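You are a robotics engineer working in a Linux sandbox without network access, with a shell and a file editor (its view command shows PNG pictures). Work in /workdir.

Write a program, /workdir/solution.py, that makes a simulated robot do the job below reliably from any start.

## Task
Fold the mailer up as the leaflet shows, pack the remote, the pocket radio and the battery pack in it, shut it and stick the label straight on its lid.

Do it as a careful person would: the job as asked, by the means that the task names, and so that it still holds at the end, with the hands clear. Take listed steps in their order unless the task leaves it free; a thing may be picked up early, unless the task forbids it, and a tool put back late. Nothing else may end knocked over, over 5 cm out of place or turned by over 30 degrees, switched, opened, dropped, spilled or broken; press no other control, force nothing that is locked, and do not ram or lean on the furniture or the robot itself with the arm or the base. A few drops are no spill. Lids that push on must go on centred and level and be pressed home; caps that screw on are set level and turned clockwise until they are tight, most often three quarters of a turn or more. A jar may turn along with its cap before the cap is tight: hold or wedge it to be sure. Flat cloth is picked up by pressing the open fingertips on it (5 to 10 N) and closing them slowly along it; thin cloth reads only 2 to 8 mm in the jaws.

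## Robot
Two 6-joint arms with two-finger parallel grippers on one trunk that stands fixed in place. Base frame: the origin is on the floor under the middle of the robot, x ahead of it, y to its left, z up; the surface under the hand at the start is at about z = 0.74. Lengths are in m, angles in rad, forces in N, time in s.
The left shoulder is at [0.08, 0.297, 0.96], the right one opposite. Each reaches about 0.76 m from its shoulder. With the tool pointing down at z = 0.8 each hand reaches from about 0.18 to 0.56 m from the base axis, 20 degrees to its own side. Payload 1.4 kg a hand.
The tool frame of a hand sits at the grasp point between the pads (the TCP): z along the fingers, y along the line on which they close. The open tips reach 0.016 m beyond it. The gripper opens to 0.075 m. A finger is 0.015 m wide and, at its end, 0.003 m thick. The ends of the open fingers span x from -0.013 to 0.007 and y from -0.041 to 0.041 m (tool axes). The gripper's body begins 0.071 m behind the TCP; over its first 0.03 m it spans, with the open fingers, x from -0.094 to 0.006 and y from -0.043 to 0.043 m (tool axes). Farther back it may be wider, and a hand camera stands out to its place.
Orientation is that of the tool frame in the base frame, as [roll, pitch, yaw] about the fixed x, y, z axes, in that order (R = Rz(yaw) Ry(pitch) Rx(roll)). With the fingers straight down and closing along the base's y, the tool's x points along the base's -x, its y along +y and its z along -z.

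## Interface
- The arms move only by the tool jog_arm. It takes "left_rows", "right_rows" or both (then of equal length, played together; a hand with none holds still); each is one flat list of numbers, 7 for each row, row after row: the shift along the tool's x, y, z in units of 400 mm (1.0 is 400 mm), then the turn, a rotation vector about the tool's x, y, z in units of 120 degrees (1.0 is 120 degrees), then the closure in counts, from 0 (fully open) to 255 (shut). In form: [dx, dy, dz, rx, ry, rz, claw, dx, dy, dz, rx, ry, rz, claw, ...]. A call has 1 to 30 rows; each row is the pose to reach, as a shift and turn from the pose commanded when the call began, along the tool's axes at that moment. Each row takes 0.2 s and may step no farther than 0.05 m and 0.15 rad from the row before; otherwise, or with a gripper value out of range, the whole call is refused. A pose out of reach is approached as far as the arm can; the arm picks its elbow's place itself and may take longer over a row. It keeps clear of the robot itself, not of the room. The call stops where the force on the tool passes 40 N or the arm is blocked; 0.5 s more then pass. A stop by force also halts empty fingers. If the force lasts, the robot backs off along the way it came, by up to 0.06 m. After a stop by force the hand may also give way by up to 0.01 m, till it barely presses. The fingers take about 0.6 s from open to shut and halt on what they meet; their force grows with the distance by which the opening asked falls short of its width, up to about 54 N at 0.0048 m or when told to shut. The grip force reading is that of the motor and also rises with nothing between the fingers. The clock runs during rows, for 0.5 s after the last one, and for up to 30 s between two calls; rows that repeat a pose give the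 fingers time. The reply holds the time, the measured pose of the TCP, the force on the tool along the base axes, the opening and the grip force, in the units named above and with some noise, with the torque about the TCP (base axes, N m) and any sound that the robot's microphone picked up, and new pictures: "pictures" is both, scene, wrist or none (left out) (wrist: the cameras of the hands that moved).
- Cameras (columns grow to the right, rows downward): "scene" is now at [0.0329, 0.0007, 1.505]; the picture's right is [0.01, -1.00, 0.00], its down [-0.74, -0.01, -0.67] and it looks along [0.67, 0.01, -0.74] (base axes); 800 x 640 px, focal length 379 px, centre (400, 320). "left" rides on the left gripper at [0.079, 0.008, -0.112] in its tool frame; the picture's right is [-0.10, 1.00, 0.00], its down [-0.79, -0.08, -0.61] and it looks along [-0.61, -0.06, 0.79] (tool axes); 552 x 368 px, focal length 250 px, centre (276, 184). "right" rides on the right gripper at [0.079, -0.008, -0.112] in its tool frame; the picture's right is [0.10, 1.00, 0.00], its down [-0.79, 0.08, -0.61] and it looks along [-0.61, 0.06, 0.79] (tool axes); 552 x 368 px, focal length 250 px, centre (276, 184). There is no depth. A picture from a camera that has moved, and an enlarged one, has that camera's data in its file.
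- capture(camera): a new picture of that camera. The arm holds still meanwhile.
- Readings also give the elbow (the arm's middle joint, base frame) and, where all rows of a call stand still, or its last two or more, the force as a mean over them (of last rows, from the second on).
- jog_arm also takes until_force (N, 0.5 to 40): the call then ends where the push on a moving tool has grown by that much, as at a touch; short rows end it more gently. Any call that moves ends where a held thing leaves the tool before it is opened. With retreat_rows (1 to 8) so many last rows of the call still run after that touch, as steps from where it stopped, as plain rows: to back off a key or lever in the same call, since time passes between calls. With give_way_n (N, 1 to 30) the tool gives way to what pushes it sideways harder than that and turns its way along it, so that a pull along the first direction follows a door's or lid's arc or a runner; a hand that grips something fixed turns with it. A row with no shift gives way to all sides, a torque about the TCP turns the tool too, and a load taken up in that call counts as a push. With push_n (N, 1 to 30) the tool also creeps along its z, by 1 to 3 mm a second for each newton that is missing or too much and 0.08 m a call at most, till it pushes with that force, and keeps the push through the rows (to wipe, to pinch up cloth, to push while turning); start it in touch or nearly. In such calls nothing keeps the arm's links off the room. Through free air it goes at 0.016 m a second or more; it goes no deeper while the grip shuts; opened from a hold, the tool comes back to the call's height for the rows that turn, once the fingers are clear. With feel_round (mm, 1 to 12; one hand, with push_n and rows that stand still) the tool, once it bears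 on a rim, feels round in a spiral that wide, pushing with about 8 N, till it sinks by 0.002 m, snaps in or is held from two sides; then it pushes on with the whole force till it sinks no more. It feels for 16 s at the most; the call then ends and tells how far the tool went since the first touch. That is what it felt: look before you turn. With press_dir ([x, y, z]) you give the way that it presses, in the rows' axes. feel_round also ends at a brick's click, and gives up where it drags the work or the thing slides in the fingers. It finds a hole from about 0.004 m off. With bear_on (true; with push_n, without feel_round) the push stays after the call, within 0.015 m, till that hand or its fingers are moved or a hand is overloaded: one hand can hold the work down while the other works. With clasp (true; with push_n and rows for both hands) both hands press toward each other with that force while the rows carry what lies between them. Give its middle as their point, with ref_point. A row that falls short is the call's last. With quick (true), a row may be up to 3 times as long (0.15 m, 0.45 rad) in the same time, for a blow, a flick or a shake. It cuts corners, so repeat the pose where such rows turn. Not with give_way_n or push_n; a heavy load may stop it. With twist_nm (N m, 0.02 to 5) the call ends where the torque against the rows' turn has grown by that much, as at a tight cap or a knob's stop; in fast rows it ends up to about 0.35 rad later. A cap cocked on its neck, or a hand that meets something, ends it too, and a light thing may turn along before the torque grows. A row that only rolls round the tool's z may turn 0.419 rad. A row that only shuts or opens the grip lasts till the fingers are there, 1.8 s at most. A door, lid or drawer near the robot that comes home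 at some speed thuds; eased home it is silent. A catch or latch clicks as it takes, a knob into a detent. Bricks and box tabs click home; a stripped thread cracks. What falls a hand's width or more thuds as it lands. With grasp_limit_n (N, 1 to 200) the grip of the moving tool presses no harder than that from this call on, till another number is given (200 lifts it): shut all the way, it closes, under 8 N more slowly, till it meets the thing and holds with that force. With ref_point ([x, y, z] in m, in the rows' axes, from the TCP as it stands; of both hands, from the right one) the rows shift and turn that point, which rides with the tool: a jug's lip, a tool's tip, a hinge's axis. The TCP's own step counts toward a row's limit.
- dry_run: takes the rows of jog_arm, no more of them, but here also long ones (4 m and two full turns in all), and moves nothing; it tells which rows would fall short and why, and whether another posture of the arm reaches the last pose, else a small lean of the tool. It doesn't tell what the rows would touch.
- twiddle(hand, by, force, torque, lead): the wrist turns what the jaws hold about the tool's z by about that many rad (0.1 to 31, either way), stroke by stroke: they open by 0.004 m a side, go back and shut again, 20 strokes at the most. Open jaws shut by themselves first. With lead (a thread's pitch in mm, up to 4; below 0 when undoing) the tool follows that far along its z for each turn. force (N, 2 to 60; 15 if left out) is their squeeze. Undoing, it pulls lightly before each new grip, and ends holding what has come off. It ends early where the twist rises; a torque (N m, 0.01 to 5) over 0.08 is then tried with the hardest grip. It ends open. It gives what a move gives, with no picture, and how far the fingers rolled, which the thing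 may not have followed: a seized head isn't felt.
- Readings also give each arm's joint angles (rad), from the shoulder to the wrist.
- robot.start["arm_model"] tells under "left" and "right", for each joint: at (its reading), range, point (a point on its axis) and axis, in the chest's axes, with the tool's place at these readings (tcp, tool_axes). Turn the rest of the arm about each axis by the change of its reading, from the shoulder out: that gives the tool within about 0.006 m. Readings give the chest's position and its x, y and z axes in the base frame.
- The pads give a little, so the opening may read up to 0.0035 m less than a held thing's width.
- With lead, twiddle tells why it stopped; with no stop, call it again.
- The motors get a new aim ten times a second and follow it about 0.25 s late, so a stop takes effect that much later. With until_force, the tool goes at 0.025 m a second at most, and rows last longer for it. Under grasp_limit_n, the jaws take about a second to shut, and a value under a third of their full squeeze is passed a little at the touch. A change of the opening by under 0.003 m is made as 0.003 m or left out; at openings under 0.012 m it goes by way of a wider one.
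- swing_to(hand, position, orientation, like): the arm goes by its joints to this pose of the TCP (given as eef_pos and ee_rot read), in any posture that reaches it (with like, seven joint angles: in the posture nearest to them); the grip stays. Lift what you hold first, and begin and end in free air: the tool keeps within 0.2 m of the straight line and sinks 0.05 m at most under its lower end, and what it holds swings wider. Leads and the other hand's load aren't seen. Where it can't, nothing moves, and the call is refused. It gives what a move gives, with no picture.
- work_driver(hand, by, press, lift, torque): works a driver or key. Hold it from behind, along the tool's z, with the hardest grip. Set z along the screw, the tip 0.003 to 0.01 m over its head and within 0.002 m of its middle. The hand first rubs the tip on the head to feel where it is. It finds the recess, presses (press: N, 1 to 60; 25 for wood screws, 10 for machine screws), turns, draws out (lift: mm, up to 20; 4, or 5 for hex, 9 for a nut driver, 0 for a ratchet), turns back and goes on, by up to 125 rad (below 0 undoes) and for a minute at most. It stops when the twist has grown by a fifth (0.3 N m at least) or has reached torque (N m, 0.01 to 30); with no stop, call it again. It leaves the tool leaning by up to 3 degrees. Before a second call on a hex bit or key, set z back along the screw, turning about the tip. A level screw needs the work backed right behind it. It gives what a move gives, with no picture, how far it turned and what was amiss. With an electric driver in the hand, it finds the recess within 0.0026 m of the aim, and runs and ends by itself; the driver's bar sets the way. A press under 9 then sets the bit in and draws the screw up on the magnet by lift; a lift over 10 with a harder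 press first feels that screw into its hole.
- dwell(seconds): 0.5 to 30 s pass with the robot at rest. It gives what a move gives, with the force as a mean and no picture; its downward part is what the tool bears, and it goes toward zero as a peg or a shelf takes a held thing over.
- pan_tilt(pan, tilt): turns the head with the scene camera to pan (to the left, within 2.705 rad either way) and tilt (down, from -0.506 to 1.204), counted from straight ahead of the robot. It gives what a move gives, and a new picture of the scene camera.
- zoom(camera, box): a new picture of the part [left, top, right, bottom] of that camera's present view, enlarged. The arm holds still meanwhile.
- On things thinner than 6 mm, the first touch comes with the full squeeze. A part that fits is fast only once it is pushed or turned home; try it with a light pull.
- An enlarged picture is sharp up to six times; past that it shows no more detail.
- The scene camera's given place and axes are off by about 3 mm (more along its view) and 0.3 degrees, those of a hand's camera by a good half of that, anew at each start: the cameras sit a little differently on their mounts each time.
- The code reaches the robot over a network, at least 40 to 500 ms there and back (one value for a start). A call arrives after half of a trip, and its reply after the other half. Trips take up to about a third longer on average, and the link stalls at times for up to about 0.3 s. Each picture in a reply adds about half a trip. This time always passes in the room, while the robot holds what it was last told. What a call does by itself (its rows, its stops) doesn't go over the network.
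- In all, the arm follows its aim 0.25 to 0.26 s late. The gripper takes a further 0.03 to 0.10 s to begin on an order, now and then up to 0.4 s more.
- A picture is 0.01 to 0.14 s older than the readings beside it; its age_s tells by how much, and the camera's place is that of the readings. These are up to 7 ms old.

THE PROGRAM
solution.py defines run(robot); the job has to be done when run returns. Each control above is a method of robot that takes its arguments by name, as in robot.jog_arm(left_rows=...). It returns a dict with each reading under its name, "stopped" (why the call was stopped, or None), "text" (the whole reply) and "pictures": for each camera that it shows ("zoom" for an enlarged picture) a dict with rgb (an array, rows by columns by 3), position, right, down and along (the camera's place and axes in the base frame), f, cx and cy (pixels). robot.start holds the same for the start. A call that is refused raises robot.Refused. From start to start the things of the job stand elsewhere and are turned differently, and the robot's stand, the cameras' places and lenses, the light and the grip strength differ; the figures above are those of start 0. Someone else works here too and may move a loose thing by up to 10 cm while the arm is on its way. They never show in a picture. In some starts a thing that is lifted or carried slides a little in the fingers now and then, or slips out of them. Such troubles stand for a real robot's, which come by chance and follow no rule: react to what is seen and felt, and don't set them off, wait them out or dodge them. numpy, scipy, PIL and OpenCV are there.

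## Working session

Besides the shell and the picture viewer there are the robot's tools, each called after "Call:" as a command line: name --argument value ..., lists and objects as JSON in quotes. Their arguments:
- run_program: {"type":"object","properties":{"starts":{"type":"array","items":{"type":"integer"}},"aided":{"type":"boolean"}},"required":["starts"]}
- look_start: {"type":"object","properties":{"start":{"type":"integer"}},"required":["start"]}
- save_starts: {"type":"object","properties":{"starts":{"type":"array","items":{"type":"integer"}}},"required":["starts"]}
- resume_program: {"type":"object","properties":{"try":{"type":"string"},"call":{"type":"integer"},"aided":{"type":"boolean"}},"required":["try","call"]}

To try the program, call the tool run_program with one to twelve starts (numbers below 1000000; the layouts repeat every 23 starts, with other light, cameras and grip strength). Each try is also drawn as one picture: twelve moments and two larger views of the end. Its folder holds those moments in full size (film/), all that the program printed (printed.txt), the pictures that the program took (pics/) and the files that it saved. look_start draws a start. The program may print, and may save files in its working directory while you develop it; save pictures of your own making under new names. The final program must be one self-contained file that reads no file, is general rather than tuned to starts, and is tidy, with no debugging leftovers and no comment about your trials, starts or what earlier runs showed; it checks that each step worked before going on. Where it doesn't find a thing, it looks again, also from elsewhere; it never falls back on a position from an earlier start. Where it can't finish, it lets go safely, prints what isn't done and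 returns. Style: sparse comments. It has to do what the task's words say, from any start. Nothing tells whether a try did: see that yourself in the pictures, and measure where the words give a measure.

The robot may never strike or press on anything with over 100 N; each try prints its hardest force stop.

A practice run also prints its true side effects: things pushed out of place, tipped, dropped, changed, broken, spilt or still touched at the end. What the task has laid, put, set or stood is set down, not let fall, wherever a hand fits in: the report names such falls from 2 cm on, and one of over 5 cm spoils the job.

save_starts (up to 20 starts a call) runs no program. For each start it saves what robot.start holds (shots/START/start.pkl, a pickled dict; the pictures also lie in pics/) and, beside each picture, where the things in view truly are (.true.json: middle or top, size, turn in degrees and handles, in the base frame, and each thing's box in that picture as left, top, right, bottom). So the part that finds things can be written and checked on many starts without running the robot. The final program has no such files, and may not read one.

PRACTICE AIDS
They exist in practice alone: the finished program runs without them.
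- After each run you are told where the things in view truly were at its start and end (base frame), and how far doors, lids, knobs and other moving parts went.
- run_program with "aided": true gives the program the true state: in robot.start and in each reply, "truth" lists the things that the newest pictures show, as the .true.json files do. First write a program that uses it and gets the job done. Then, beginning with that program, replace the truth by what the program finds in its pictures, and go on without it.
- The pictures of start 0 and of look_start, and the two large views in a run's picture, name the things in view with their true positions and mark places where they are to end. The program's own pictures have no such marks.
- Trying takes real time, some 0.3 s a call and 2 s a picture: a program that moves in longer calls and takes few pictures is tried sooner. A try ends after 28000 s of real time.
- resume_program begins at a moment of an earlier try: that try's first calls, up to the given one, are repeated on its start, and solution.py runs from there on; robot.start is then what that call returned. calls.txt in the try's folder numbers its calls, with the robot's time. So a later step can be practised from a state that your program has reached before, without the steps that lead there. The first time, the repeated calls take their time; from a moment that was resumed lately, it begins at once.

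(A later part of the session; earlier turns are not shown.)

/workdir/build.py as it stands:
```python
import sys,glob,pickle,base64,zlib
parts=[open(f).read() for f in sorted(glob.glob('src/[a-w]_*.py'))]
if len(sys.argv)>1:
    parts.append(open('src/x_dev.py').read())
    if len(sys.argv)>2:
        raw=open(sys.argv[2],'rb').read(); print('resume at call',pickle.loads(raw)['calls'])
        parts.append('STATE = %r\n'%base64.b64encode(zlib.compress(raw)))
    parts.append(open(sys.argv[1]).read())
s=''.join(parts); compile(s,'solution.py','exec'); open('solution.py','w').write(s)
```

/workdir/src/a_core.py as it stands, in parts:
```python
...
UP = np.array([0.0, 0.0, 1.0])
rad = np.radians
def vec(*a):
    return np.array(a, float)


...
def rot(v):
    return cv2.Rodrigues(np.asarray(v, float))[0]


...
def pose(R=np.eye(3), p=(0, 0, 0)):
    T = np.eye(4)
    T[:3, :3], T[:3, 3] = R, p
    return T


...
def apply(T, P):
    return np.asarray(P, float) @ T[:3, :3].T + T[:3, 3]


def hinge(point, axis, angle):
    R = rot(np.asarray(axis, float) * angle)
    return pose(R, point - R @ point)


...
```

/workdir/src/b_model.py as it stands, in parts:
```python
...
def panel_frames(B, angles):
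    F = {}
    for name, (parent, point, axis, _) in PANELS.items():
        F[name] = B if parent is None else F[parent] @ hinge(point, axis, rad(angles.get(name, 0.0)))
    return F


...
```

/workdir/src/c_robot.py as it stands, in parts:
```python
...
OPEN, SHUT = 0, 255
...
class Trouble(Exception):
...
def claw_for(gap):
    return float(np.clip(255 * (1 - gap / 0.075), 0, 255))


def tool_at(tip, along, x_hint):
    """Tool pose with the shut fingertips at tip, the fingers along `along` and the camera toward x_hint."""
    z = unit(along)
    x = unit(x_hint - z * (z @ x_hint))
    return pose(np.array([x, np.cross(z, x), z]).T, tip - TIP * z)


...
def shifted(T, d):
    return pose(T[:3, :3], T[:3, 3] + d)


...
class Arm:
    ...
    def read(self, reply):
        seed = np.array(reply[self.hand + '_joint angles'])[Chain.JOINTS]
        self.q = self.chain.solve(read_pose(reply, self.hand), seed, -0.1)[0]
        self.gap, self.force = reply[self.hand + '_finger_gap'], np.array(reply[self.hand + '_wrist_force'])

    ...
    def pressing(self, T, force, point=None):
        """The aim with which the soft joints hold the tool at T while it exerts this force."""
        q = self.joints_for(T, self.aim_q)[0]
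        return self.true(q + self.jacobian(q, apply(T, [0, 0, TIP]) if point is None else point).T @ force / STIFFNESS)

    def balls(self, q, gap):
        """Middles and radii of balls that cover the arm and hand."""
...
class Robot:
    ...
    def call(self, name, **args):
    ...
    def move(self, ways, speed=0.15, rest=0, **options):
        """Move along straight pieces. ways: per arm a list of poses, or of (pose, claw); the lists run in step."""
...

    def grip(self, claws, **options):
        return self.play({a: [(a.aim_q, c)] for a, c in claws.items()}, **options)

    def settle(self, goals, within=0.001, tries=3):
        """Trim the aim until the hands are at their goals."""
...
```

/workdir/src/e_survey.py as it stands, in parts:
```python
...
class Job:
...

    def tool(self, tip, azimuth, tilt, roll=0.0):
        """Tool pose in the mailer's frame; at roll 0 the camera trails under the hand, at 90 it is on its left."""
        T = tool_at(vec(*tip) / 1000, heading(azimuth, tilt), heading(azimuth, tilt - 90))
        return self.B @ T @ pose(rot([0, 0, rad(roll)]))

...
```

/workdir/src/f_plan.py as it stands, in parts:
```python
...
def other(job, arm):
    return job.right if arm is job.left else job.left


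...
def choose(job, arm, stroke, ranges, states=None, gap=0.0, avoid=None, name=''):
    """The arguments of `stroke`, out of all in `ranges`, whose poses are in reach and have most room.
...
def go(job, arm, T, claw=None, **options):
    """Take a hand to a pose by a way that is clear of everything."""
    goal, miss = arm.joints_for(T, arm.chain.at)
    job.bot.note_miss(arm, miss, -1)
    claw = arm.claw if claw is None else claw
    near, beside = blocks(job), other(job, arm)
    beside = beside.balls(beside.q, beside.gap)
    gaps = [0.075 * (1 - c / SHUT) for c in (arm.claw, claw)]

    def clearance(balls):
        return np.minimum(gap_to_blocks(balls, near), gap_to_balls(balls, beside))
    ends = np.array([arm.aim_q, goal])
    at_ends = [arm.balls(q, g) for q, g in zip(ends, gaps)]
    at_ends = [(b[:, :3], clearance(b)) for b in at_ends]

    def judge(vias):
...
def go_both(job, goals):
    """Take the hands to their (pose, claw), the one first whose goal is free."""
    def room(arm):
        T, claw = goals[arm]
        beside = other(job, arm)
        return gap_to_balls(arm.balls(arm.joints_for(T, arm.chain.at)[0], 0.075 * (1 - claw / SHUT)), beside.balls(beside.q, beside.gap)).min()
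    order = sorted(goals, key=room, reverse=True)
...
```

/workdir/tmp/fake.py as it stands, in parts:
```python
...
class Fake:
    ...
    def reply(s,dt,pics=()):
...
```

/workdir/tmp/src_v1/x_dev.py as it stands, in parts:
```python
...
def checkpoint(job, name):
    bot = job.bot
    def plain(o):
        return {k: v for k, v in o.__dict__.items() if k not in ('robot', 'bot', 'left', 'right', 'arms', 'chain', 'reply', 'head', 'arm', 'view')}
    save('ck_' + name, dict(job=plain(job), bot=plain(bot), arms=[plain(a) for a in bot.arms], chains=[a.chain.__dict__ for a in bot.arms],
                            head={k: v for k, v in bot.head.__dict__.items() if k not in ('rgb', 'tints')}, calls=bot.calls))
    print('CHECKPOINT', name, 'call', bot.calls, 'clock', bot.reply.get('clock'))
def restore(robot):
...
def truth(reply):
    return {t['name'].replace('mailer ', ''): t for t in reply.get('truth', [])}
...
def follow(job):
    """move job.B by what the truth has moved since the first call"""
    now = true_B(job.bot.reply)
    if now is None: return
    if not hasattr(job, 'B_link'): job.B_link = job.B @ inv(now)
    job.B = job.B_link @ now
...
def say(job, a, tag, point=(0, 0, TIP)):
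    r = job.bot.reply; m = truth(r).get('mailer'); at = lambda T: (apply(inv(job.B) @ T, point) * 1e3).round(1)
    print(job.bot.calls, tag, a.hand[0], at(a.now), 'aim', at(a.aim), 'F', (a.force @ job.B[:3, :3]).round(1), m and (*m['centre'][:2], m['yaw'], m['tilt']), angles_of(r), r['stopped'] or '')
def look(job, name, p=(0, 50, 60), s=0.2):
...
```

View /workdir/runs/026_start5/sheet.png

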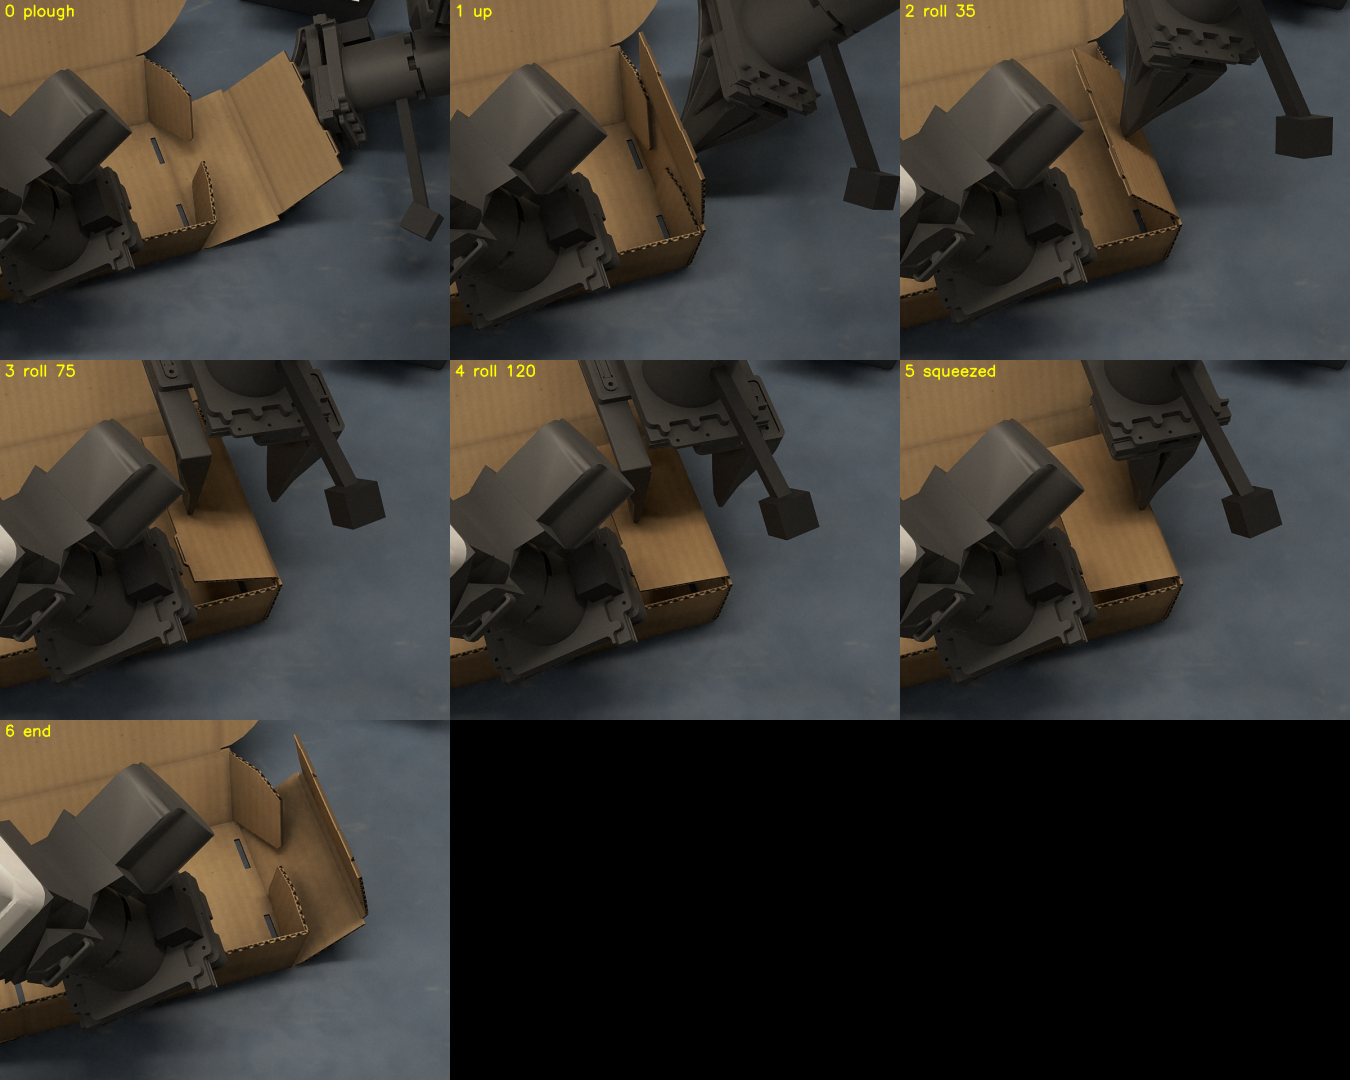

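```bash
cd /workdir && cat > src/g_fold.py <<'EOF'


# ---------------------------------------------------------------- holding the mailer
def sin(degrees):
    return np.sin(rad(degrees))


def cos(degrees):
    return np.cos(rad(degrees))


def side_of(job, arm):
    """The sign of the mailer's x on this arm's side, and the letter of the panels there."""
    return (-1, 'L') if arm is job.left else (1, 'R')


def inward(job, arm, tip, azimuth, tilt, roll=0.0):
    """A pose written for the right hand; the left hand gets its mirror image."""
    if arm is job.left:
        return job.tool((-tip[0], tip[1], tip[2]), 180 - azimuth, tilt, -roll)
    return job.tool(tip, azimuth, tilt, roll)


def by_finger(job, T, gap, toward):
    """Shift a pose so that the open finger on the given side is where the shut tips were."""
    return shifted(T, -np.sign(T[:3, 1] @ job.way(*toward)) * gap / 2 * T[:3, 1])


def hold_down(job, arm, xs, ys, azimuths, avoid, states, claw=SHUT, tilts=(35, 20, 45, 10), rolls=(0, 180, -30, 30, -60, 60, -90, 90), first=None):
    """Press the card on the table, clear of the other hand's stroke; that hand goes to `first` meanwhile."""
    def stroke(x, y, *turn):
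        return [inward(job, arm, (x, y, 5), *turn)] * len(states)
    option, _ = choose(job, arm, stroke, (xs, ys, azimuths, tilts, rolls), states, gap_for(claw), avoid, 'a place to hold the mailer')
    arm.held = stroke(*option)[0]
    go_both(job, {arm: (shifted(arm.held, 0.025 * UP), claw), **({other(job, arm): first} if first else {})})
    job.bot.move({arm: [shifted(arm.held, 0.007 * UP), arm.pressing(arm.held, -2 * UP), arm.pressing(arm.held, -17 * UP)]}, speed=0.1)
    say(job, arm, 'hold')


def let_go(job, arm, lift=0.025):
    job.bot.move({arm: [arm.held, shifted(arm.held, lift * UP)]})


def clamp_pose(job, arm, out, z):
    return inward(job, arm, (20, -64 - out, z), 180, 30)


def clamp(job, arm):
    """Take the front wall by its faces, stand it upright and press it on the table."""
    out = 33 * cos(job.angles['front'])
    go(job, arm, clamp_pose(job, arm, out, 85), OPEN)
    job.bot.move({arm: [clamp_pose(job, arm, out, 14), (clamp_pose(job, arm, out, 11), claw_for(0.045))]})
    job.bot.move({arm: (clamp_pose(job, arm, 0, 10), SHUT)}, speed=0.02, rest=6, grasp_limit_n=35)
    say(job, arm, f'clamped {arm.gap}')
    if not 0.0005 < arm.gap < 0.007:
        raise Trouble('the front wall is not in the fingers')
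    arm.held = clamp_pose(job, arm, 0, 6)
    job.bot.move({arm: arm.pressing(arm.held, -15 * UP)}, speed=0.1)
    job.angles['front'] = 89


def unclamp(job, arm):
    job.bot.move({arm: clamp_pose(job, arm, 0, 11)})
    job.bot.grip({arm: OPEN}, grasp_limit_n=200)
    job.bot.move({arm: [clamp_pose(job, arm, 8, 20), clamp_pose(job, arm, 8, 85)]})


# ---------------------------------------------------------------- folding
def crease_front(job):
    """Each hand presses the base with one finger and draws the front wall's edge up with the other."""
    bot = job.bot

    def pinch(arm, edge, tilt, span=75):
        s = side_of(job, arm)[0]
        y, z = edge[0] + span / 2 * cos(tilt), edge[1] + span / 2 * sin(tilt)
        return hinge(job.at(s * 85, 0, 2), job.way(0, s, 0), rad(16)) @ inward(job, arm, (85, y, z), 90, tilt, -90)

    def both(edge, tilt, force=(0, 0, 0), y=None, span=75):
        return {a: a.pressing(pinch(a, edge, tilt, span), job.way(*force), None if y is None else job.at(side_of(job, a)[0] * 85, y, 0))
                for a in bot.arms}

    def run(*steps, **options):
        bot.move({a: [step[a] for step in steps] for a in bot.arms}, **options)
    go_both(job, {a: (T, OPEN) for a, T in both((-136, 30), 8).items()})
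    run(both((-136, 9), 8))
    bot.settle(both((-136, 9), 8), 0.002, 1)
    run(both((-136, 0), 8, (0, 0, -2), -129), both((-126, 0), 8, (0, 1, -2), -129), speed=0.04)
    for a in bot.arms: say(job, a, 'touch')
    run(both((-126, 0), 2.3, (0, 0, -3)), both((-126, 0), 2.3, (0, 0, -20)), speed=0.08)
    bot.grip({a: SHUT for a in bot.arms}, grasp_limit_n=18)
    for angle in (6, 12, 18, 24, 31, 38, 45):
        edge = vec(-60.7 - 65.3 * cos(angle), 65.3 * sin(angle))
        reach = vec(-51, 3) - edge
        lean, span = np.degrees(np.arctan2(reach[1], reach[0])), np.linalg.norm(reach)
        run(both(edge, lean, (0, 0, -20), -51, span), speed=0.03)
        for a in bot.arms: say(job, a, f'th {angle} {a.gap}')
        if bot.reply['stopped'] or max(a.gap for a in bot.arms) < 0.05:
            break
    bot.wait(2)
    say(job, job.left, 'waited')
    run(both(edge, lean, span=span))
    bot.grip({a: OPEN for a in bot.arms}, grasp_limit_n=200)
    run(both(edge + [-12, 15], lean, span=span), both((-136, 70), 0))
    job.look(front=angle / 2)


def behind_back(x, angle, r, out=0):
    """A point on the outer face of the back wall and lid, r from the crease."""
    return x, 64 + r * cos(angle) + out * sin(angle), r * sin(angle) - out * cos(angle)


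def raise_back(job):
    """The right hand rocks the blank on its front crease; the left gets under the lid's wing and lifts."""
    bot, left, right = job.bot, job.left, job.right

    def pad(angle, azimuth, twist, x=-120):
        return by_finger(job, job.tool(behind_back(x, angle, 150), azimuth, 60 + min(angle, 30) / 4, twist * angle - 90), 0.075, (0, 0, -1))
    arc = (2, 15, 35, 60, 80, 95)
    option, swept = choose(job, left, lambda *o: [pad(a, *o) for a in arc], ((25, 30, 20, 35), (0.4, 0.3, 0.5, 0.2, 0)),
                           [{'back': a + 9} for a in arc], 0.075, name='the lid')
    right.held = job.tool((30, -110, 5), 90, 0, -90)
    go_both(job, {left: (shifted(pad(2, *option, -175), 0.02 * UP), OPEN), right: (shifted(right.held, 0.05 * UP), SHUT)})
    bot.move({right: [shifted(right.held, 0.007 * UP), right.pressing(right.held, -6 * UP)]}, speed=0.1)
    say(job, right, 'seesaw')
    bot.move({left: [pad(2, *option, -175), pad(2, *option)]})
    let_go(job, right, 0.06)
    say(job, left, 'under'); sync()
    hold_down(job, right, (0, 20, 40), (25, 18), (160, 140, 180, 120), swept, [{'back': a + 5} for a in arc])
    bot.move({left: [left.pressing(pad(a, *option), job.way(1, 0, 0) + 3 * job.normal('back', back=a)) for a in (15, 30, 45, 60, 75, 85, 95)]}, speed=0.1)
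    say(job, left, 'lifted')
    bot.wait(3)
    bot.move({left: [pad(a, *option) for a in (75, 60, 45, 35)] + [pad(32, *option, -185)]})
    let_go(job, right)
    job.look(back=48)


def overfold_back(job):
    """Push the lid over till the back wall can go no farther, and give the crease time to set."""
    bot, left, right = job.bot, job.left, job.right
    start = job.angles['back'] - 12

    def tip(angle, turn, x):
        def at(*values):
            return np.interp(angle, (start + 8, 90, 140), values)
        return job.tool(behind_back(at(-120, x, x), angle, at(140, 115, 85), 3), at(22, -20, -20) + turn, at(58, 48, 35), -90)
    arc = np.linspace(start, 142, 5)
    option, swept = choose(job, left, lambda *o: [tip(a, *o) for a in arc], ((0, 8, -8, 16), (-20, -40, 0)),
                           [{'back': a + 14 * (a < 75)} for a in arc], name='the lid')
    hold_down(job, right, (205, 195), (10, -10), (180, 165, 195, 150), swept, [{'back': a} for a in arc], OPEN, rolls=(0, 180),
              first=(shifted(tip(start, *option), job.way(-0.05, 0, 0)), SHUT))
    bot.move({left: [tip(a, *option) for a in np.linspace(start, 135, 8)]})
    say(job, left, '135')
    bot.move({left: left.pressing(tip(145, *option), 7 * job.normal('back', back=140))}, speed=0.05)
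    say(job, left, 'pressed')
    bot.wait(10)
    say(job, left, 'held')
    bot.move({left: [tip(a, *option) for a in (135, 125, 112, 100, 90, 78, 66)]})
    let_go(job, right)
    job.look(back=82)


def raise_front(job, arm):
    """One open finger gets under the creased front wall and pushes it over."""
    bot, holder = job.bot, other(job, arm)

    def pad(angle, tilt, x):
        tip = job.on('front', x, -64 - np.interp(angle, (10, 50), (62, 55)), -1, front=angle)
        return by_finger(job, inward(job, arm, tip, 90, tilt, -90), 0.075, (0, -1, 0))
    for last, ys in ((95, (-40, -30)), (140, (10, 20, 0))):
        arc = np.linspace(job.angles['front'] - 11, last, 6)
        states = [{'front': a + 8 * (a < 30)} for a in arc]
        option, swept = choose(job, arm, lambda *o: [pad(a, *o) for a in arc], ((20, 15, 10, 25), (35, 20, 50)), states, 0.075, name='the front wall')
        hold_down(job, holder, (30, 50, 70), ys, (180, 200, 160, 220), swept, states,
                  first=(shifted(pad(arc[0], *option), job.way(0, -0.012, 0.003)), OPEN))
        bot.move({arm: pad(arc[0], *option), holder: holder.pressing(holder.held, job.way(0, -3, -17))})
        bot.move({arm: [arm.pressing(pad(a, *option), np.interp(a, (10, 45, 140), (0, 8, 5)) * job.normal('front', front=a))
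                        for a in np.linspace(arc[0], last, 11)[1:]]}, speed=0.1)
        say(job, arm, f'front {last}')
        bot.wait(4)
        bot.move({arm: [pad(a, *option) for a in np.linspace(last - 10, 0.55 * last - 18, 5)]})
        let_go(job, holder)
        job.look(front=0.55 * last)


def fold_ear(job, arm, kind):
    s, letter = side_of(job, arm)
    ear, t = kind + letter, -1 if kind == 'fear' else 1

    def tip(angle, first, last, tilt, roll):
        point = job.on(ear, s * 145, t * 90, -4, **{ear: angle}) * [s, 1, 1]
        return inward(job, arm, point, 180 + t * np.interp(angle, (0, 150), (first, last)), tilt, roll)
    arc, holder = (-15, 0, 30, 60, 90, 120, 145), other(job, arm)
    option, _ = choose(job, arm, lambda *o: [tip(a, *o) for a in arc], ((40, 25, 10, -5), (-20, -35, 0, -50), (45, 35, 55, 63), (90, 45, 0, 135, 180)),
                       [{ear: max(a, 0)} for a in arc], 0, holder.balls(holder.q, 0), 'an ear')
    go(job, arm, tip(-25, *option), SHUT)
    job.bot.move({arm: [arm.pressing(tip(a, *option), (3.5 - a / 100) * job.normal(ear, **{ear: a})) for a in (15, 30, 45, 60, 75, 90, 105, 120, 133, 145)]}, speed=0.12)
    say(job, arm, ear)
    job.bot.wait(5)
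    job.bot.move({arm: [tip(a, *option) for a in (135, 120, 100, 80, 60, 45)]})
    job.look(**{ear: 80})


def stand_back(job, arm):
    """Folding the ears lets the back wall sag; push it upright again."""
    holder = other(job, arm)

    def tip(angle, azimuth, tilt, roll, x):
        return inward(job, arm, behind_back(x, angle, 150, 3), azimuth, tilt, roll)
    first = job.angles['back'] - 10
    option, _ = choose(job, arm, lambda *o: [tip(first, *o[:3], 170), tip(first, *o), tip(97, *o)], ((180, 195, 165), (50, 40, 60), (90, 45, 0), (75,)),
                       [{}, {}, {'back': 92}], 0, holder.balls(holder.q, 0), 'the lid')
    go(job, arm, tip(first, *option[:3], 170), SHUT)
    job.bot.move({arm: [tip(first, *option), tip(101, *option)]}, speed=0.1)
    say(job, arm, 'back upright')
    job.bot.move({arm: [tip(first, *option), tip(first, *option[:3], 170)]}, speed=0.1)
    job.look(back=82)


def raise_side(job, arm):
    """The clamp tips the box so that the finger gets under the side; the finger then lifts the outer wall."""
    bot, holder = job.bot, other(job, arm)
    s, letter = side_of(job, arm)
    outer = 'outer' + letter

    def under(x, z):
        return inward(job, arm, (x, 0, z), 165.5, 58, 90)
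    go(job, arm, under(260, 16), SHUT)
    bot.move({holder: [holder.held, hinge(job.at(-s * job.half_width(-s), 0, 0), job.way(0, -s, 0), np.arctan(58 / (238 + job.half_width(-s)))) @ holder.held]})
    say(job, holder, 'tilted')
    bot.move({arm: [under(245, 10), under(210, 10)]}, speed=0.08)
    bot.move({holder: [holder.held, holder.pressing(holder.held, -15 * UP)]}, speed=0.1)
    say(job, arm, 'under')
    bot.move({arm: [arm.pressing(under(x, 10), job.way(-3 * s, 0, 3)) for x in (185, 165, 148)]}, speed=0.08)
    say(job, arm, 'plough')
    bot.move({arm: [arm.pressing(side_pose(job, arm, a, 0, -18, 58 - a / 4), 6 * job.normal(outer, **{outer: a})) for a in (17, 25, 37, 45, 62, 70, 82, 90)]}, speed=0.1)
    say(job, arm, 'outer up')


def side_pose(job, arm, outer, rolled, r, tilt, gap=0.0):
    """The inner fingertip on the outer face of the side, r beyond the top of the outer wall."""
    tip = job.on('innerR' if r > 0 else 'outerR', 168 + r, 0, -3, outerR=outer, topR=rolled / 2, innerR=rolled / 2)
    return by_finger(job, inward(job, arm, tip, 180 - tilt / 4, tilt, 90), gap, (-side_of(job, arm)[0], 0, 0))


def roll_side(job, arm):
    bot = job.bot
    s, letter = side_of(job, arm)
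    for rolled, r, tilt, gap in ((5, 15, 35, 0), (10, 40, 32, 0), (35, 42, 22, 0), (55, 42, 12, 0.02), (75, 42, 3, 0.06), (95, 42, 0, 0.07), (120, 42, 0, 0.06), (140, 42, 0, 0.042)):
        push = 5 * min(1, (150 - rolled) / 40) * job.normal('inner' + letter, **{'outer' + letter: 90, 'top' + letter: 0, 'inner' + letter: rolled})
        bot.move({arm: (arm.pressing(side_pose(job, arm, 90, rolled, r, tilt, gap), push), claw_for(gap))}, speed=0.05)
        say(job, arm, f'roll {rolled}')
        if rolled in (75, 120): look(job, f'roll {rolled}', (s * 80, 0, 50), 0.12)
    checkpoint(job, 'straddle' + letter)
    bot.move({arm: (inward(job, arm, (100, 0, 22), 180, 0, 90), SHUT)}, speed=0.02, rest=7, grasp_limit_n=40)
    say(job, arm, f'squeezed {arm.gap}')
    look(job, 'squeezed', (s * 80, 0, 50), 0.12)
    bot.grip({arm: claw_for(0.04)}, grasp_limit_n=200)
    bot.move({arm: inward(job, arm, (100, 0, 100), 180, 0, 90)})
    job.look(**{'outer' + letter: 90, 'top' + letter: 90, 'inner' + letter: 90, 'back': 90})
EOF
python3 - <<'EOF'
import re
s=open('/workdir/src/c_robot.py').read()
s=s.replace('''def tool_at(tip''','''def gap_for(claw):
    return 0.075 * (1 - claw / SHUT)


def tool_at(tip''')
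s=s.replace('''    def grip(self, claws''','''    def wait(self, seconds):
        self.call('dwell', seconds=seconds)

    def grip(self, claws''')
open('/workdir/src/c_robot.py','w').write(s)
s=open('/workdir/src/e_survey.py').read()
s=s.replace('''    def tool(self, tip''','''    def way(self, *d):
        """A vector given along the mailer's axes."""
        return self.B[:3, :3] @ vec(*d)

    def on(self, panel, x, y, z, **angles):
        """Where a point of the flat blank is now, or at the given angles; in mm in the mailer's frame."""
        return apply(panel_frames(np.eye(4), {**self.angles, **angles})[panel], vec(x, y, z) / 1000) * 1000

    def normal(self, panel, **angles):
        return panel_frames(self.B, {**self.angles, **angles})[panel][:3, 2]

    def half_width(self, s):
        return 105 if self.angles.get('outer' + 'LR'[s > 0], 0) > 30 else 238

    def tool(self, tip''')
open('/workdir/src/e_survey.py','w').write(s)
s=open('/workdir/src/f_plan.py').read()
s=s.replace("[0.075 * (1 - c / SHUT) for c in (arm.claw, claw)]","[gap_for(arm.claw), gap_for(claw)]").replace("0.075 * (1 - claw / SHUT))","gap_for(claw))")
open('/workdir/src/f_plan.py','w').write(s)
EOF
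cat >> src/x_dev.py <<'EOF'
NAMES={'front wall':'front','back wall':'back','lid':'lid','tuck flap':'flap'}
for _s,_S in (('left','L'),('right','R')):
    for _a,_b in (('front ear','fear'),('back ear','bear'),('lid wing','wing'),('outer wall','outer'),('wall top','top'),('inner wall','inner')): NAMES[_s+' '+_a]=_b+_S
def angles_of(reply):
    return {NAMES[n]:round(t['now']) for n,t in truth(reply).items() if n in NAMES and abs(t.get('now',0))>1.5}
def setup(robot):
    global job,bot,L,R,W
    job=restore(robot)
    bot,L,R=job.bot,job.left,job.right
    W=job.way
    if not getattr(job,'things',None):
        job.things={n:(pose(rot([0,0,rad(a)]),c),vec(*s)/2) for n,c,s,a in (('feeder',(0.622,-0.303,0.777),(0.12,0.118,0.075),-107),
           ('remote',(0.586,0.256,0.748),(0.135,0.04,0.016),99),('radio',(0.322,0.414,0.749),(0.092,0.054,0.018),83),('battery',(0.488,0.218,0.748),(0.048,0.046,0.016),-44))}
    sync()
def sync(**fake):
    follow(job)
    job.angles.update(fake)
    for n,t in truth(bot.reply).items():
        if n in NAMES and 'now' in t: job.angles[NAMES[n]]=t['now']
def _look(job,**expected):
    job.angles.update(expected)
    look(job,' '.join(expected),(0,40,60),0.22); sync()
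if not hasattr(Job,'look'): Job.look=_look
EOF
cat > tmp/e26.py <<'EOF'
def run(robot):
    setup(robot)
    crease_front(job); checkpoint(job,'creased')
    if job.angles['front']<12: return
    raise_back(job); checkpoint(job,'back1')
    if job.angles['back']<25: return
    overfold_back(job); checkpoint(job,'back2')
    raise_front(job,L); checkpoint(job,'walls')
EOF
python3 build.py tmp/e26.py runs/006_start5/ck_ready.pkl && time python3 tmp/fake.py | cut -c1-200
```

```text
resume at call 21
   call 23 rows 20 zbody L 53 R 53  jmargin L 0.16 R 0.51 clear [43.  2.] <<<<<<
26 touch l [-88.7 -82.1   2.4] aim [-89.2 -84.4   3.2] F [0. 0. 0.] None {} 
26 touch r [ 86.7 -82.2   4.9] aim [ 86.2 -84.5   5.3] F [0. 0. 0.] None {} 
   call 27 rows 6 zbody L -6 R 3  jmargin L 0.92 R 0.58 clear [28.  1.] <<<<<<
29 th 6 0.0 l [-128.8 -119.7  -30.8] aim [-128.8 -120.1  -29.8] F [0. 0. 0.] None {} 
29 th 6 0.0 r [ 102.3 -138.4  -16.5] aim [ 102.5 -138.8  -15.9] F [0. 0. 0.] None {} 
30 waited l [-128.8 -119.7  -30.8] aim [-128.8 -120.1  -29.8] F [0. 0. 0.] None {} 
34 LOOK 0 front {}
CHECKPOINT creased call 34 clock 24.7
sim time 24.7
real	0m1.036s
user	0m1.022s
sys	0m0.132s
```

Call:
run_program --starts '[]'

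```text
refused: 1 to 12 whole numbers below 1000000
```

Call:
resume_program --try "006_start5" --call 21 --aided true

```text
start 5: the program ran to its end; ended at 101 s after 18 calls; force stops 0; side effects: none; picture: runs/028_start5/film.png
truly, at the start (base frame, m): mailer middle [0.365, -0.052, 0.741], turned -82.0 degrees; remote middle [0.586, 0.256, 0.748], turned 99.0 degrees; mailer inside top [0.369, -0.051, 0.743], turned -82.0 degrees; pocket radio middle [0.322, 0.414, 0.749], turned 83.0 degrees; battery pack middle [0.488, 0.218, 0.748], turned -44.0 degrees; label middle [0.594, -0.294, 0.815], turned -107.0 degrees; mailer front wall middle [0.27, -0.065, 0.741], turned to 0.0 degrees (shut 90.0, open 0.0); mailer right front ear middle [0.289, -0.192, 0.741], turned to -0.0 degrees (shut 90.0, open 0.0); mailer right outer wall middle [0.384, -0.186, 0.741], turned to 0.0 degrees (shut 90.0, open 0.0); mailer back wall middle [0.461, -0.038, 0.741], turned to -0.0 degrees (shut 90.0, open 0.0); mailer right wall top middle [0.389, -0.222, 0.741], turned to 0.0 degrees (shut 90.0, open 0.0); mailer left front ear middle [0.253, 0.062, 0.741], turned to -0.0 degrees (shut 90.0, open 0.0); mailer left outer wall middle [0.346, 0.083, 0.741], turned to 0.0 degrees (shut 90.0, open 0.0); mailer right back ear middle [0.477, -0.166, 0.741], turned to 0.0 degrees (shut 90.0, open 0.0); mailer right inner wall middle [0.394, -0.257, 0.741], turned to 0.0 degrees (shut 90.0, open 0.0); mailer left wall top middle [0.341, 0.119, 0.741], turned to 0.0 degrees (shut 90.0, open 0.0)
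truly, at the end (base frame, m): mailer middle [0.368, -0.052, 0.741], turned -83.0 degrees; remote middle [0.586, 0.256, 0.748], turned 99.0 degrees; mailer inside top [0.372, -0.052, 0.743], turned -83.0 degrees; pocket radio middle [0.322, 0.414, 0.749], turned 83.0 degrees; battery pack middle [0.488, 0.218, 0.748], turned -44.0 degrees; label middle [0.594, -0.294, 0.815], turned -107.0 degrees; mailer left front ear middle [0.257, 0.063, 0.746], turned to 0.0 degrees (shut 90.0, open 0.0); mailer right front ear middle [0.291, -0.192, 0.746], turned to 0.1 degrees (shut 90.0, open 0.0); mailer right outer wall middle [0.386, -0.187, 0.742], turned to 0.2 degrees (shut 90.0, open 0.0); mailer left outer wall middle [0.35, 0.082, 0.742], turned to 0.0 degrees (shut 90.0, open 0.0); mailer front wall middle [0.273, -0.065, 0.746], turned to 7.6 degrees (shut 90.0, open 0.0); mailer right wall top middle [0.39, -0.223, 0.742], turned to -0.0 degrees (shut 90.0, open 0.0); mailer left wall top middle [0.346, 0.118, 0.742], turned to -0.0 degrees (shut 90.0, open 0.0); mailer right inner wall middle [0.395, -0.258, 0.742], turned to -0.0 degrees (shut 90.0, open 0.0); mailer left inner wall middle [0.341, 0.153, 0.742], turned to -0.0 degrees (shut 90.0, open 0.0); mailer right back ear middle [0.479, -0.168, 0.742], turned to 0.0 degrees (shut 90.0, open 0.0)
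truly, parts that move: mailer front wall turns from 90 (shut) to 0 (open) degrees: 0 at the start, 0 to 27 on the way, 7.6 at the end; mailer right front ear turns from 90 (shut) to 0 (open) degrees: -0 at the start, -0 to 0.1 on the way, 0.1 at the end; mailer right outer wall turns from 90 (shut) to 0 (open) degrees: 0 at the start, 0 to 0.2 on the way, 0.2 at the end; mailer back wall turns from 90 (shut) to 0 (open) degrees: -0 at the start, -0 to -0 on the way, -0 at the end; mailer right wall top turns from 90 (shut) to 0 (open) degrees: 0 at the start, 0 to 0 on the way, -0 at the end; mailer left front ear turns from 90 (shut) to 0 (open) degrees: -0 at the start, -0 to -0 on the way, 0 at the end; mailer left outer wall turns from 90 (shut) to 0 (open) degrees: 0 at the start, 0 to 0.1 on the way, 0 at the end; mailer right back ear turns from 90 (shut) to 0 (open) degrees: 0 at the start, 0 to 0 on the way, 0 at the end
26 touch l [-89.8 -87.2   2.9] aim [-89.2 -84.4   3.2] F [-0.9 -2.   0.6] (0.369, -0.052, -82.0, 0) {} 
26 touch r [  90.1 -100.3    4.4] aim [ 86.2 -84.5   5.3] F [ 0.6 -5.4  8.7] (0.369, -0.052, -82.0, 0) {} 
29 th 6 0.0737 l [-93.2 -87.9   3.3] aim [-128.8 -120.1  -29.8] F [-0.2 -2.  20.2] (0.369, -0.052, -82.0, 0) {'front': 6} 
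29 th 6 0.0613 r [ 87.4 -99.4   5.3] aim [ 102.5 -138.8  -15.9] F [ 0.2 -0.1 22. ] (0.369, -0.052, -82.0, 0) {'front': 6} 
30 th 12 0.0734 l [-93.  -87.1   6.8] aim [-126.4 -113.   -26.6] F [-0.7 -5.6 20.4] (0.369, -0.052, -82.0, 0) {'front': 11} 
30 th 12 0.061 r [ 88.4 -97.1   8.3] aim [ 101.  -127.9  -12.7] F [-1.3 -1.3 21.2] (0.369, -0.052, -82.0, 0) {'front': 11} 
31 th 18 0.0726 l [-93.3 -86.5  10.8] aim [-123.6 -105.   -24.5] F [-0.  -2.2 18.4] (0.369, -0.052, -82.0, 0) {'front': 17} 
31 th 18 0.061 r [ 89.7 -96.5  11.8] aim [  99.6 -116.4  -11. ] F [-2.1 -2.1 17.5] (0.369, -0.052, -82.0, 0) {'front': 17} 
32 th 24 0.0653 l [-95.1 -88.5  14. ] aim [-120.7  -96.2  -23.5] F [ 0.3 -3.2 21.5] (0.369, -0.052, -82.0, 0) {'front': 22} 
32 th 24 0.0608 r [ 90.2 -94.6  14.3] aim [  98.3 -104.6  -10.6] F [ 0.1 -0.6 18.4] (0.369, -0.052, -82.0, 0) {'front': 22} 
33 th 31 0.0605 l [-94.8 -88.7  16.7] aim [-117.2  -85.5  -23.9] F [-0.2 -6.2 18.2] (0.369, -0.052, -82.0, 0) {'front': 27} 
33 th 31 0.0605 r [ 91.2 -93.2  17.7] aim [ 96.9 -91.2 -11.9] F [ 1.5 -2.5 18.7] (0.369, -0.052, -82.0, 0) {'front': 27} 
  ! 34 jog_arm ['stopped in row 3 (right hand): the held thing left the tool; the commanded pose is now the measured one']
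34 th 38 0.0265 l [-95.  -85.1  17.5] aim [-95.  -85.1  17.5] F [ 2.6  3.5 -1.2] (0.365, -0.052, -82.0, 0) {'front': 8} stopped in row 3 (right hand): the held thing left the tool; the commanded pose is now the measured one
34 th 38 0.0267 r [ 93.8 -92.1  17.5] aim [ 93.8 -92.1  17.5] F [ 0.6 -0.5 -0.4] (0.365, -0.052, -82.0, 0) {'front': 8} stopped in row 3 (right hand): the held thing left the tool; the commanded pose is now the measured one
35 waited l [-95.3 -80.8  13.3] aim [-95.  -85.1  17.5] F [1.3 0.3 0.4] (0.365, -0.052, -82.0, 0) {'front': 8} 
39 LOOK 0 front {'front': 8}
CHECKPOINT creased call 39 clock None
```

```bash
cd /workdir && python3 - <<'EOF'
s=open('src/g_fold.py').read()
a=s.index('def crease_front'); b=s.index('def behind_back')
s=s[:a]+'''def front_edge(angle):
    return vec(-64 - 65.3 * cos(angle), 65.3 * sin(angle))


def front_pad(job, arm, angle, tilt, x, lean):
    """One open finger lies against the front wall's edge, its tip reaching under the wall."""
    slope = min(tilt, 90 - angle)
    y, z = front_edge(angle) + 13 * vec(sin(slope), -cos(slope))
    T = by_finger(job, inward(job, arm, (x, y, max(z, 4)), 90, tilt, -90), 0.075, (0, -1, 0))
    s = side_of(job, arm)[0]
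    return hinge(job.at(s * x, y, z), job.way(0, s, 0), rad(lean)) @ T


def front_push(job, arm, angle, *option):
    """The aim that drives the wall on; while the edge rides on the pad it is also pushed toward its crease."""
    along, across = np.interp(angle, (10, 25, 60, 140), (1, 7, 7, 5)), np.interp(angle, (10, 18, 35, 55), (2, 5, 5, 0))
    force = job.way(0, along * sin(angle) + across * cos(angle), along * cos(angle) - across * sin(angle))
    return arm.pressing(front_pad(job, arm, angle, *option), force, job.at(side_of(job, arm)[0] * option[1], *front_edge(angle)))


def crease_front(job):
    """One hand presses the base with a finger and draws the front edge up with the other; the second hand takes it on."""
    bot, left, right = job.bot, job.left, job.right

    def pinch(edge, tilt, span=75):
        return job.tool((55, edge[0] + span / 2 * cos(tilt), edge[1] + span / 2 * sin(tilt)), 90, tilt, -90)

    def lifted(angle):
        reach = vec(-57, 3) - front_edge(angle)
        T = pinch(front_edge(angle), np.degrees(np.arctan2(reach[1], reach[0])), np.linalg.norm(reach))
        return right.pressing(T, -20 * UP, job.at(55, -57, 3))
    option = (20, 75, 12)
    waiting = shifted(front_pad(job, left, 0, *option), job.way(0, -0.014, 0.002))
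    go_both(job, {right: (pinch((-135, 30), 4), OPEN), left: (shifted(waiting, 0.02 * UP), OPEN)})
    goals = {right: pinch((-135, 7), 4), left: waiting}
    bot.move(goals)
    bot.settle(goals, 0.001, 2)
    say(job, right, 'above'); say(job, left, 'waiting')
    right.held = pinch((-135, 0), 3.5)
    bot.move({right: [right.pressing(right.held, -2 * UP), right.pressing(right.held, -20 * UP)]}, speed=0.08)
    say(job, right, 'pressed')
    bot.grip({right: SHUT}, grasp_limit_n=22)
    say(job, right, f'squeezed {right.gap}')
    bot.move({right: [lifted(a) for a in (7, 14, 21)]}, speed=0.06)
    say(job, right, f'lifted {right.gap}')
    bot.move({left: [front_pad(job, left, 14, *option), front_push(job, left, 19, *option)]}, speed=0.08)
    say(job, left, f'taken {right.gap}')
    bot.move({right: (lifted(21), OPEN)}, grasp_limit_n=200)
    say(job, left, f'opened')
    bot.move({left: [front_push(job, left, a, *option) for a in (28, 37, 46)], right: lifted(10)}, speed=0.08)
    say(job, left, 'stroke'); say(job, right, 'holder')
    bot.wait(2)
    bot.move({left: [front_pad(job, left, a, *option) for a in (46, 30, 14)] + [shifted(waiting, 0.01 * UP)]})
    bot.move({right: [pinch((-135, 3), 0), pinch((-135, 60), 0)]})
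    job.look(front=26)


'''+s[b:]
a=s.index('def raise_front'); b=s.index('def fold_ear')
s=s[:a]+'''def raise_front(job, arm):
    """One open finger gets under the creased front wall and pushes it over."""
    bot, holder = job.bot, other(job, arm)
    for last, ys in ((95, (-40, -30)), (140, (10, 20, 0))):
        arc = np.linspace(job.angles['front'] - 6, last, 6)
        states = [{'front': a + 3} for a in arc]
        option, swept = choose(job, arm, lambda *o: [front_pad(job, arm, a, *o) for a in arc], ((20, 15, 10, 25), (35, 20, 50), (0, 10)), states, 0.075, name='the front wall')
        hold_down(job, holder, (30, 50, 70), ys, (180, 200, 160, 220), swept, states,
                  first=(shifted(front_pad(job, arm, arc[0], *option), job.way(0, -0.015, 0.003)), OPEN))
        bot.move({arm: front_pad(job, arm, arc[0], *option), holder: holder.pressing(holder.held, job.way(0, -3, -17))})
        bot.move({arm: [front_push(job, arm, a, *option) for a in np.linspace(arc[0], last, 11)[1:]]}, speed=0.1)
        say(job, arm, f'front {last}')
        bot.wait(4)
        bot.move({arm: [front_pad(job, arm, a, *option) for a in np.linspace(last - 10, 0.55 * last - 18, 5)]})
        let_go(job, holder)
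        job.look(front=0.55 * last)


'''+s[b:]
open('src/g_fold.py','w').write(s)
EOF
python3 build.py tmp/e26.py runs/006_start5/ck_ready.pkl && time python3 tmp/fake.py -v| cut -c1-200
```

```text
resume at call 21
   call 22 rows 20 zbody L 269 R 58  jmargin L 0.10 R 0.20 clear [387.  21.] 
   call 23 rows 29 zbody L 49 R 58  jmargin L 0.11 R 0.83 clear [-29. -12.] <<<<<<
   call 24 rows 1 zbody L 27 R 35  jmargin L 0.91 R 0.81 clear [-28. -14.] <<<<<<
   call 25 rows 1 zbody L 32 R 38  jmargin L 0.93 R 0.83 clear [-33. -10.] <<<<<<
   call 26 rows 1 zbody L 30 R 37  jmargin L 0.91 R 0.81 clear [-29. -12.] <<<<<<
26 above r [ 56.4 -99.1   9.3] aim [ 54.9 -97.4  10.5] F [0. 0. 0.] None {} 
26 waiting l [ -82.7 -104.2   17.6] aim [ -81.4 -102.8   19.1] F [0. 0. 0.] None {} 
   call 27 rows 4 zbody L 30 R 4  jmargin L 0.91 R 0.78 clear [-40. -12.] <<<<<<
27 pressed r [  59.4 -132.4  -23.7] aim [  57.9 -129.5  -21.6] F [0. 0. 0.] None {} 
   call 28 rows 1 zbody L 30 R 6  jmargin L 0.91 R 0.78 clear [-40. -12.] <<<<<<
28 squeezed 0.0 r [  59.4 -132.4  -23.7] aim [  57.9 -129.5  -21.6] F [0. 0. 0.] None {} 
   call 29 rows 6 zbody L 30 R 8  jmargin L 0.91 R 0.77 clear [-28. -12.] <<<<<<
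29 lifted 0.0 r [  50.8 -107.   -17.3] aim [  50.8 -107.3  -16.3] F [0. 0. 0.] None {} 
   call 30 rows 4 zbody L 27 R 8  jmargin L 0.95 R 0.77 clear [-14.   6.] <<<<<<
30 taken 0.0 l [-69.5 -52.3  43.8] aim [-72.1 -55.2  40. ] F [0. 0. 0.] None {} 
   call 31 rows 1 zbody L 48 R -5  jmargin L 0.98 R 0.77 clear [-15.  31.] <<<<<<
31 opened l [-69.5 -52.3  43.8] aim [-72.1 -55.2  40. ] F [0. 0. 0.] None {} 
   call 32 rows 4 zbody L 55 R -1  jmargin L 0.99 R 0.87 clear [-45.  22.] <<<<<<
32 stroke l [-70.  -34.7  72.1] aim [-71.8 -36.2  68.9] F [0. 0. 0.] None {} 
32 holder r [  55.3 -126.3  -17.5] aim [  55.2 -126.   -18.4] F [0. 0. 0.] None {} 
   call 34 rows 5 zbody L 26 R 1  jmargin L 0.92 R 0.96 clear [-38. -13.] <<<<<<
   call 35 rows 5 zbody L 41 R 13  jmargin L 0.92 R 0.87 clear [-27. -13.] <<<<<<
36 LOOK 0 front {}
CHECKPOINT creased call 36 clock 29.700000000000006
  choose the lid left [35, 0.4] room -1 slack 0.54
  go left lack 9 ends [-18, 20]
   call 37 rows 17 zbody L 57 R 93  jmargin L 0.76 R 0.87 clear [-13.  -8.] <<<<<<
   call 38 rows 16 zbody L 31 R 93  jmargin L 0.69 R 0.87 clear [27. 31.] 
   call 39 rows 6 zbody L 31 R 83  jmargin L 0.88 R 0.75 clear [180.  33.] 
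   call 40 rows 4 zbody L 31 R 26  jmargin L 0.88 R 0.90 clear [162.  24.] 
40 seesaw r [  31.9 -120.6   -5. ] aim [  30.9 -117.4   -2.7] F [0. 0. 0.] None {} 
   call 41 rows 3 zbody L 12 R 26  jmargin L 0.88 R 0.90 clear [133.  24.] 
   call 42 rows 3 zbody L 12 R 38  jmargin L 0.89 R 0.84 clear [135.  31.] 
42 under l [-103.2  224.7   36.5] aim [-104.6  224.1   37.9] F [0. 0. 0.] None {} 
  choose a place to hold the mailer right [0, 25, 140, 45, -60] room 13 slack 0.58
   call 43 rows 10 zbody L 12 R 42  jmargin L 0.89 R 0.57 clear [142.  59.] 
   call 44 rows 7 zbody L 12 R -43  jmargin L 0.89 R 0.52 clear [143.  28.] 
44 hold r [ 46.4 -61.1 -65.5] aim [ 44.4 -56.6 -62.7] F [0. 0. 0.] None {} 
   call 45 rows 19 zbody L 32 R -43  jmargin L 0.52 R 0.52 clear [109.  28.] 
45 lifted l [-91.5  20.2 171.7] aim [-91.4  21.2 171. ] F [0. 0. 0.] None {} 
   call 47 rows 11 zbody L 83 R -43  jmargin L 0.60 R 0.52 clear [125.  28.] 
   call 48 rows 5 zbody L 83 R -23  jmargin L 0.81 R 0.53 clear [189.  36.] 
49 LOOK 1 back {}
CHECKPOINT back1 call 49 clock 62.3
  choose the lid left [0, -20] room -1 slack 0.63
  choose a place to hold the mailer right [205, 10, 165, 35, 0] room 18 slack 0.54
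   call 50 rows 12 zbody L 83 R 48  jmargin L 0.81 R 0.54 clear [186.  99.] 
   call 51 rows 9 zbody L 82 R 48  jmargin L 0.71 R 0.54 clear [366. 160.] 
   call 52 rows 5 zbody L 82 R -12  jmargin L 0.72 R 0.54 clear [378. 129.] 
52 hold r [216.2 -36.  -29.6] aim [216.  -31.3 -27.3] F [0. 0. 0.] None {} 
   call 53 rows 15 zbody L 85 R -12  jmargin L 0.63 R 0.56 clear [194. 110.] 
53 135 l [-19.5   3.1  65.5] aim [-20.    3.9  64.3] F [0. 0. 0.] None {} 
   call 54 rows 6 zbody L 44 R -12  jmargin L 0.86 R 0.56 clear [196.  79.] 
54 pressed l [-36.2 -33.9  25.3] aim [-34.7 -31.   29. ] F [0. 0. 0.] None {} 
55 held l [-36.2 -33.9  25.3] aim [-34.7 -31.   29. ] F [0. 0. 0.] None {} 
   call 56 rows 10 zbody L 70 R -12  jmargin L 0.61 R 0.56 clear [194.  98.] 
   call 57 rows 3 zbody L 129 R 12  jmargin L 0.72 R 0.54 clear [268. 151.] 
58 LOOK 2 back {}
CHECKPOINT back2 call 58 clock 90.49999999999999
  choose the front wall left [15, 35, 0] room 10 slack 0.64
  choose a place to hold the mailer right [70, -40, 180, 45, 90] room -2 slack 0.79
   call 59 rows 14 zbody L 129 R 44  jmargin L 0.72 R 0.54 clear [189.  68.] 
   call 60 rows 16 zbody L 159 R 44  jmargin L 0.73 R 0.78 clear [195.  68.] 
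   call 61 rows 16 zbody L 39 R 44  jmargin L 0.56 R 0.78 clear [54.  5.] 
   call 62 rows 5 zbody L 39 R -21  jmargin L 0.79 R 0.78 clear [55.  5.] 
62 hold r [101.  -59.5 -42.1] aim [100.9 -56.  -39.6] F [0. 0. 0.] None {} 
   call 63 rows 1 zbody L 36 R -24  jmargin L 0.80 R 0.95 clear [73. 21.] 
   call 64 rows 12 zbody L 48 R -24  jmargin L 0.68 R 0.95 clear [56. 34.] 
64 front 95 l [-36.7   8.1  70. ] aim [-36.4   7.4  71.6] F [0. 0. 0.] None {} 
   call 66 rows 6 zbody L 49 R -24  jmargin L 0.64 R 0.95 clear [57. 25.] 
   call 67 rows 4 zbody L 49 R -5  jmargin L 0.75 R 0.78 clear [52. 25.] 
68 LOOK 3 front {}
  choose the front wall left [20, 35, 0] room 12 slack 0.71
  choose a place to hold the mailer right [70, 20, 160, 45, 0] room -6 slack 0.79
   call 69 rows 4 zbody L 56 R 49  jmargin L 0.75 R 0.78 clear [52. 15.] 
   call 70 rows 17 zbody L 65 R 42  jmargin L 0.76 R 0.78 clear [24. 15.] 
   call 71 rows 6 zbody L 65 R -23  jmargin L 0.76 R 0.74 clear [30. 15.] 
71 hold r [ 98.6 -40.9 -43.6] aim [ 98.2 -36.1 -40.9] F [0. 0. 0.] None {} 
   call 72 rows 1 zbody L 60 R -26  jmargin L 0.77 R 0.72 clear [27. 32.] 
   call 73 rows 12 zbody L 51 R -26  jmargin L 0.74 R 0.72 clear [15. 44.] 
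73 front 140 l [-38.4  23.6  39.6] aim [-39.   22.3  41.2] F [0. 0. 0.] None {} 
   call 75 rows 5 zbody L 68 R -26  jmargin L 0.70 R 0.72 clear [24. 41.] 
   call 76 rows 5 zbody L 71 R -10  jmargin L 0.74 R 0.74 clear [12. 41.] 
77 LOOK 4 front {}
CHECKPOINT walls call 77 clock 136.5
sim time 136.5
real	0m11.840s
user	0m11.320s
sys	0m0.636s
```

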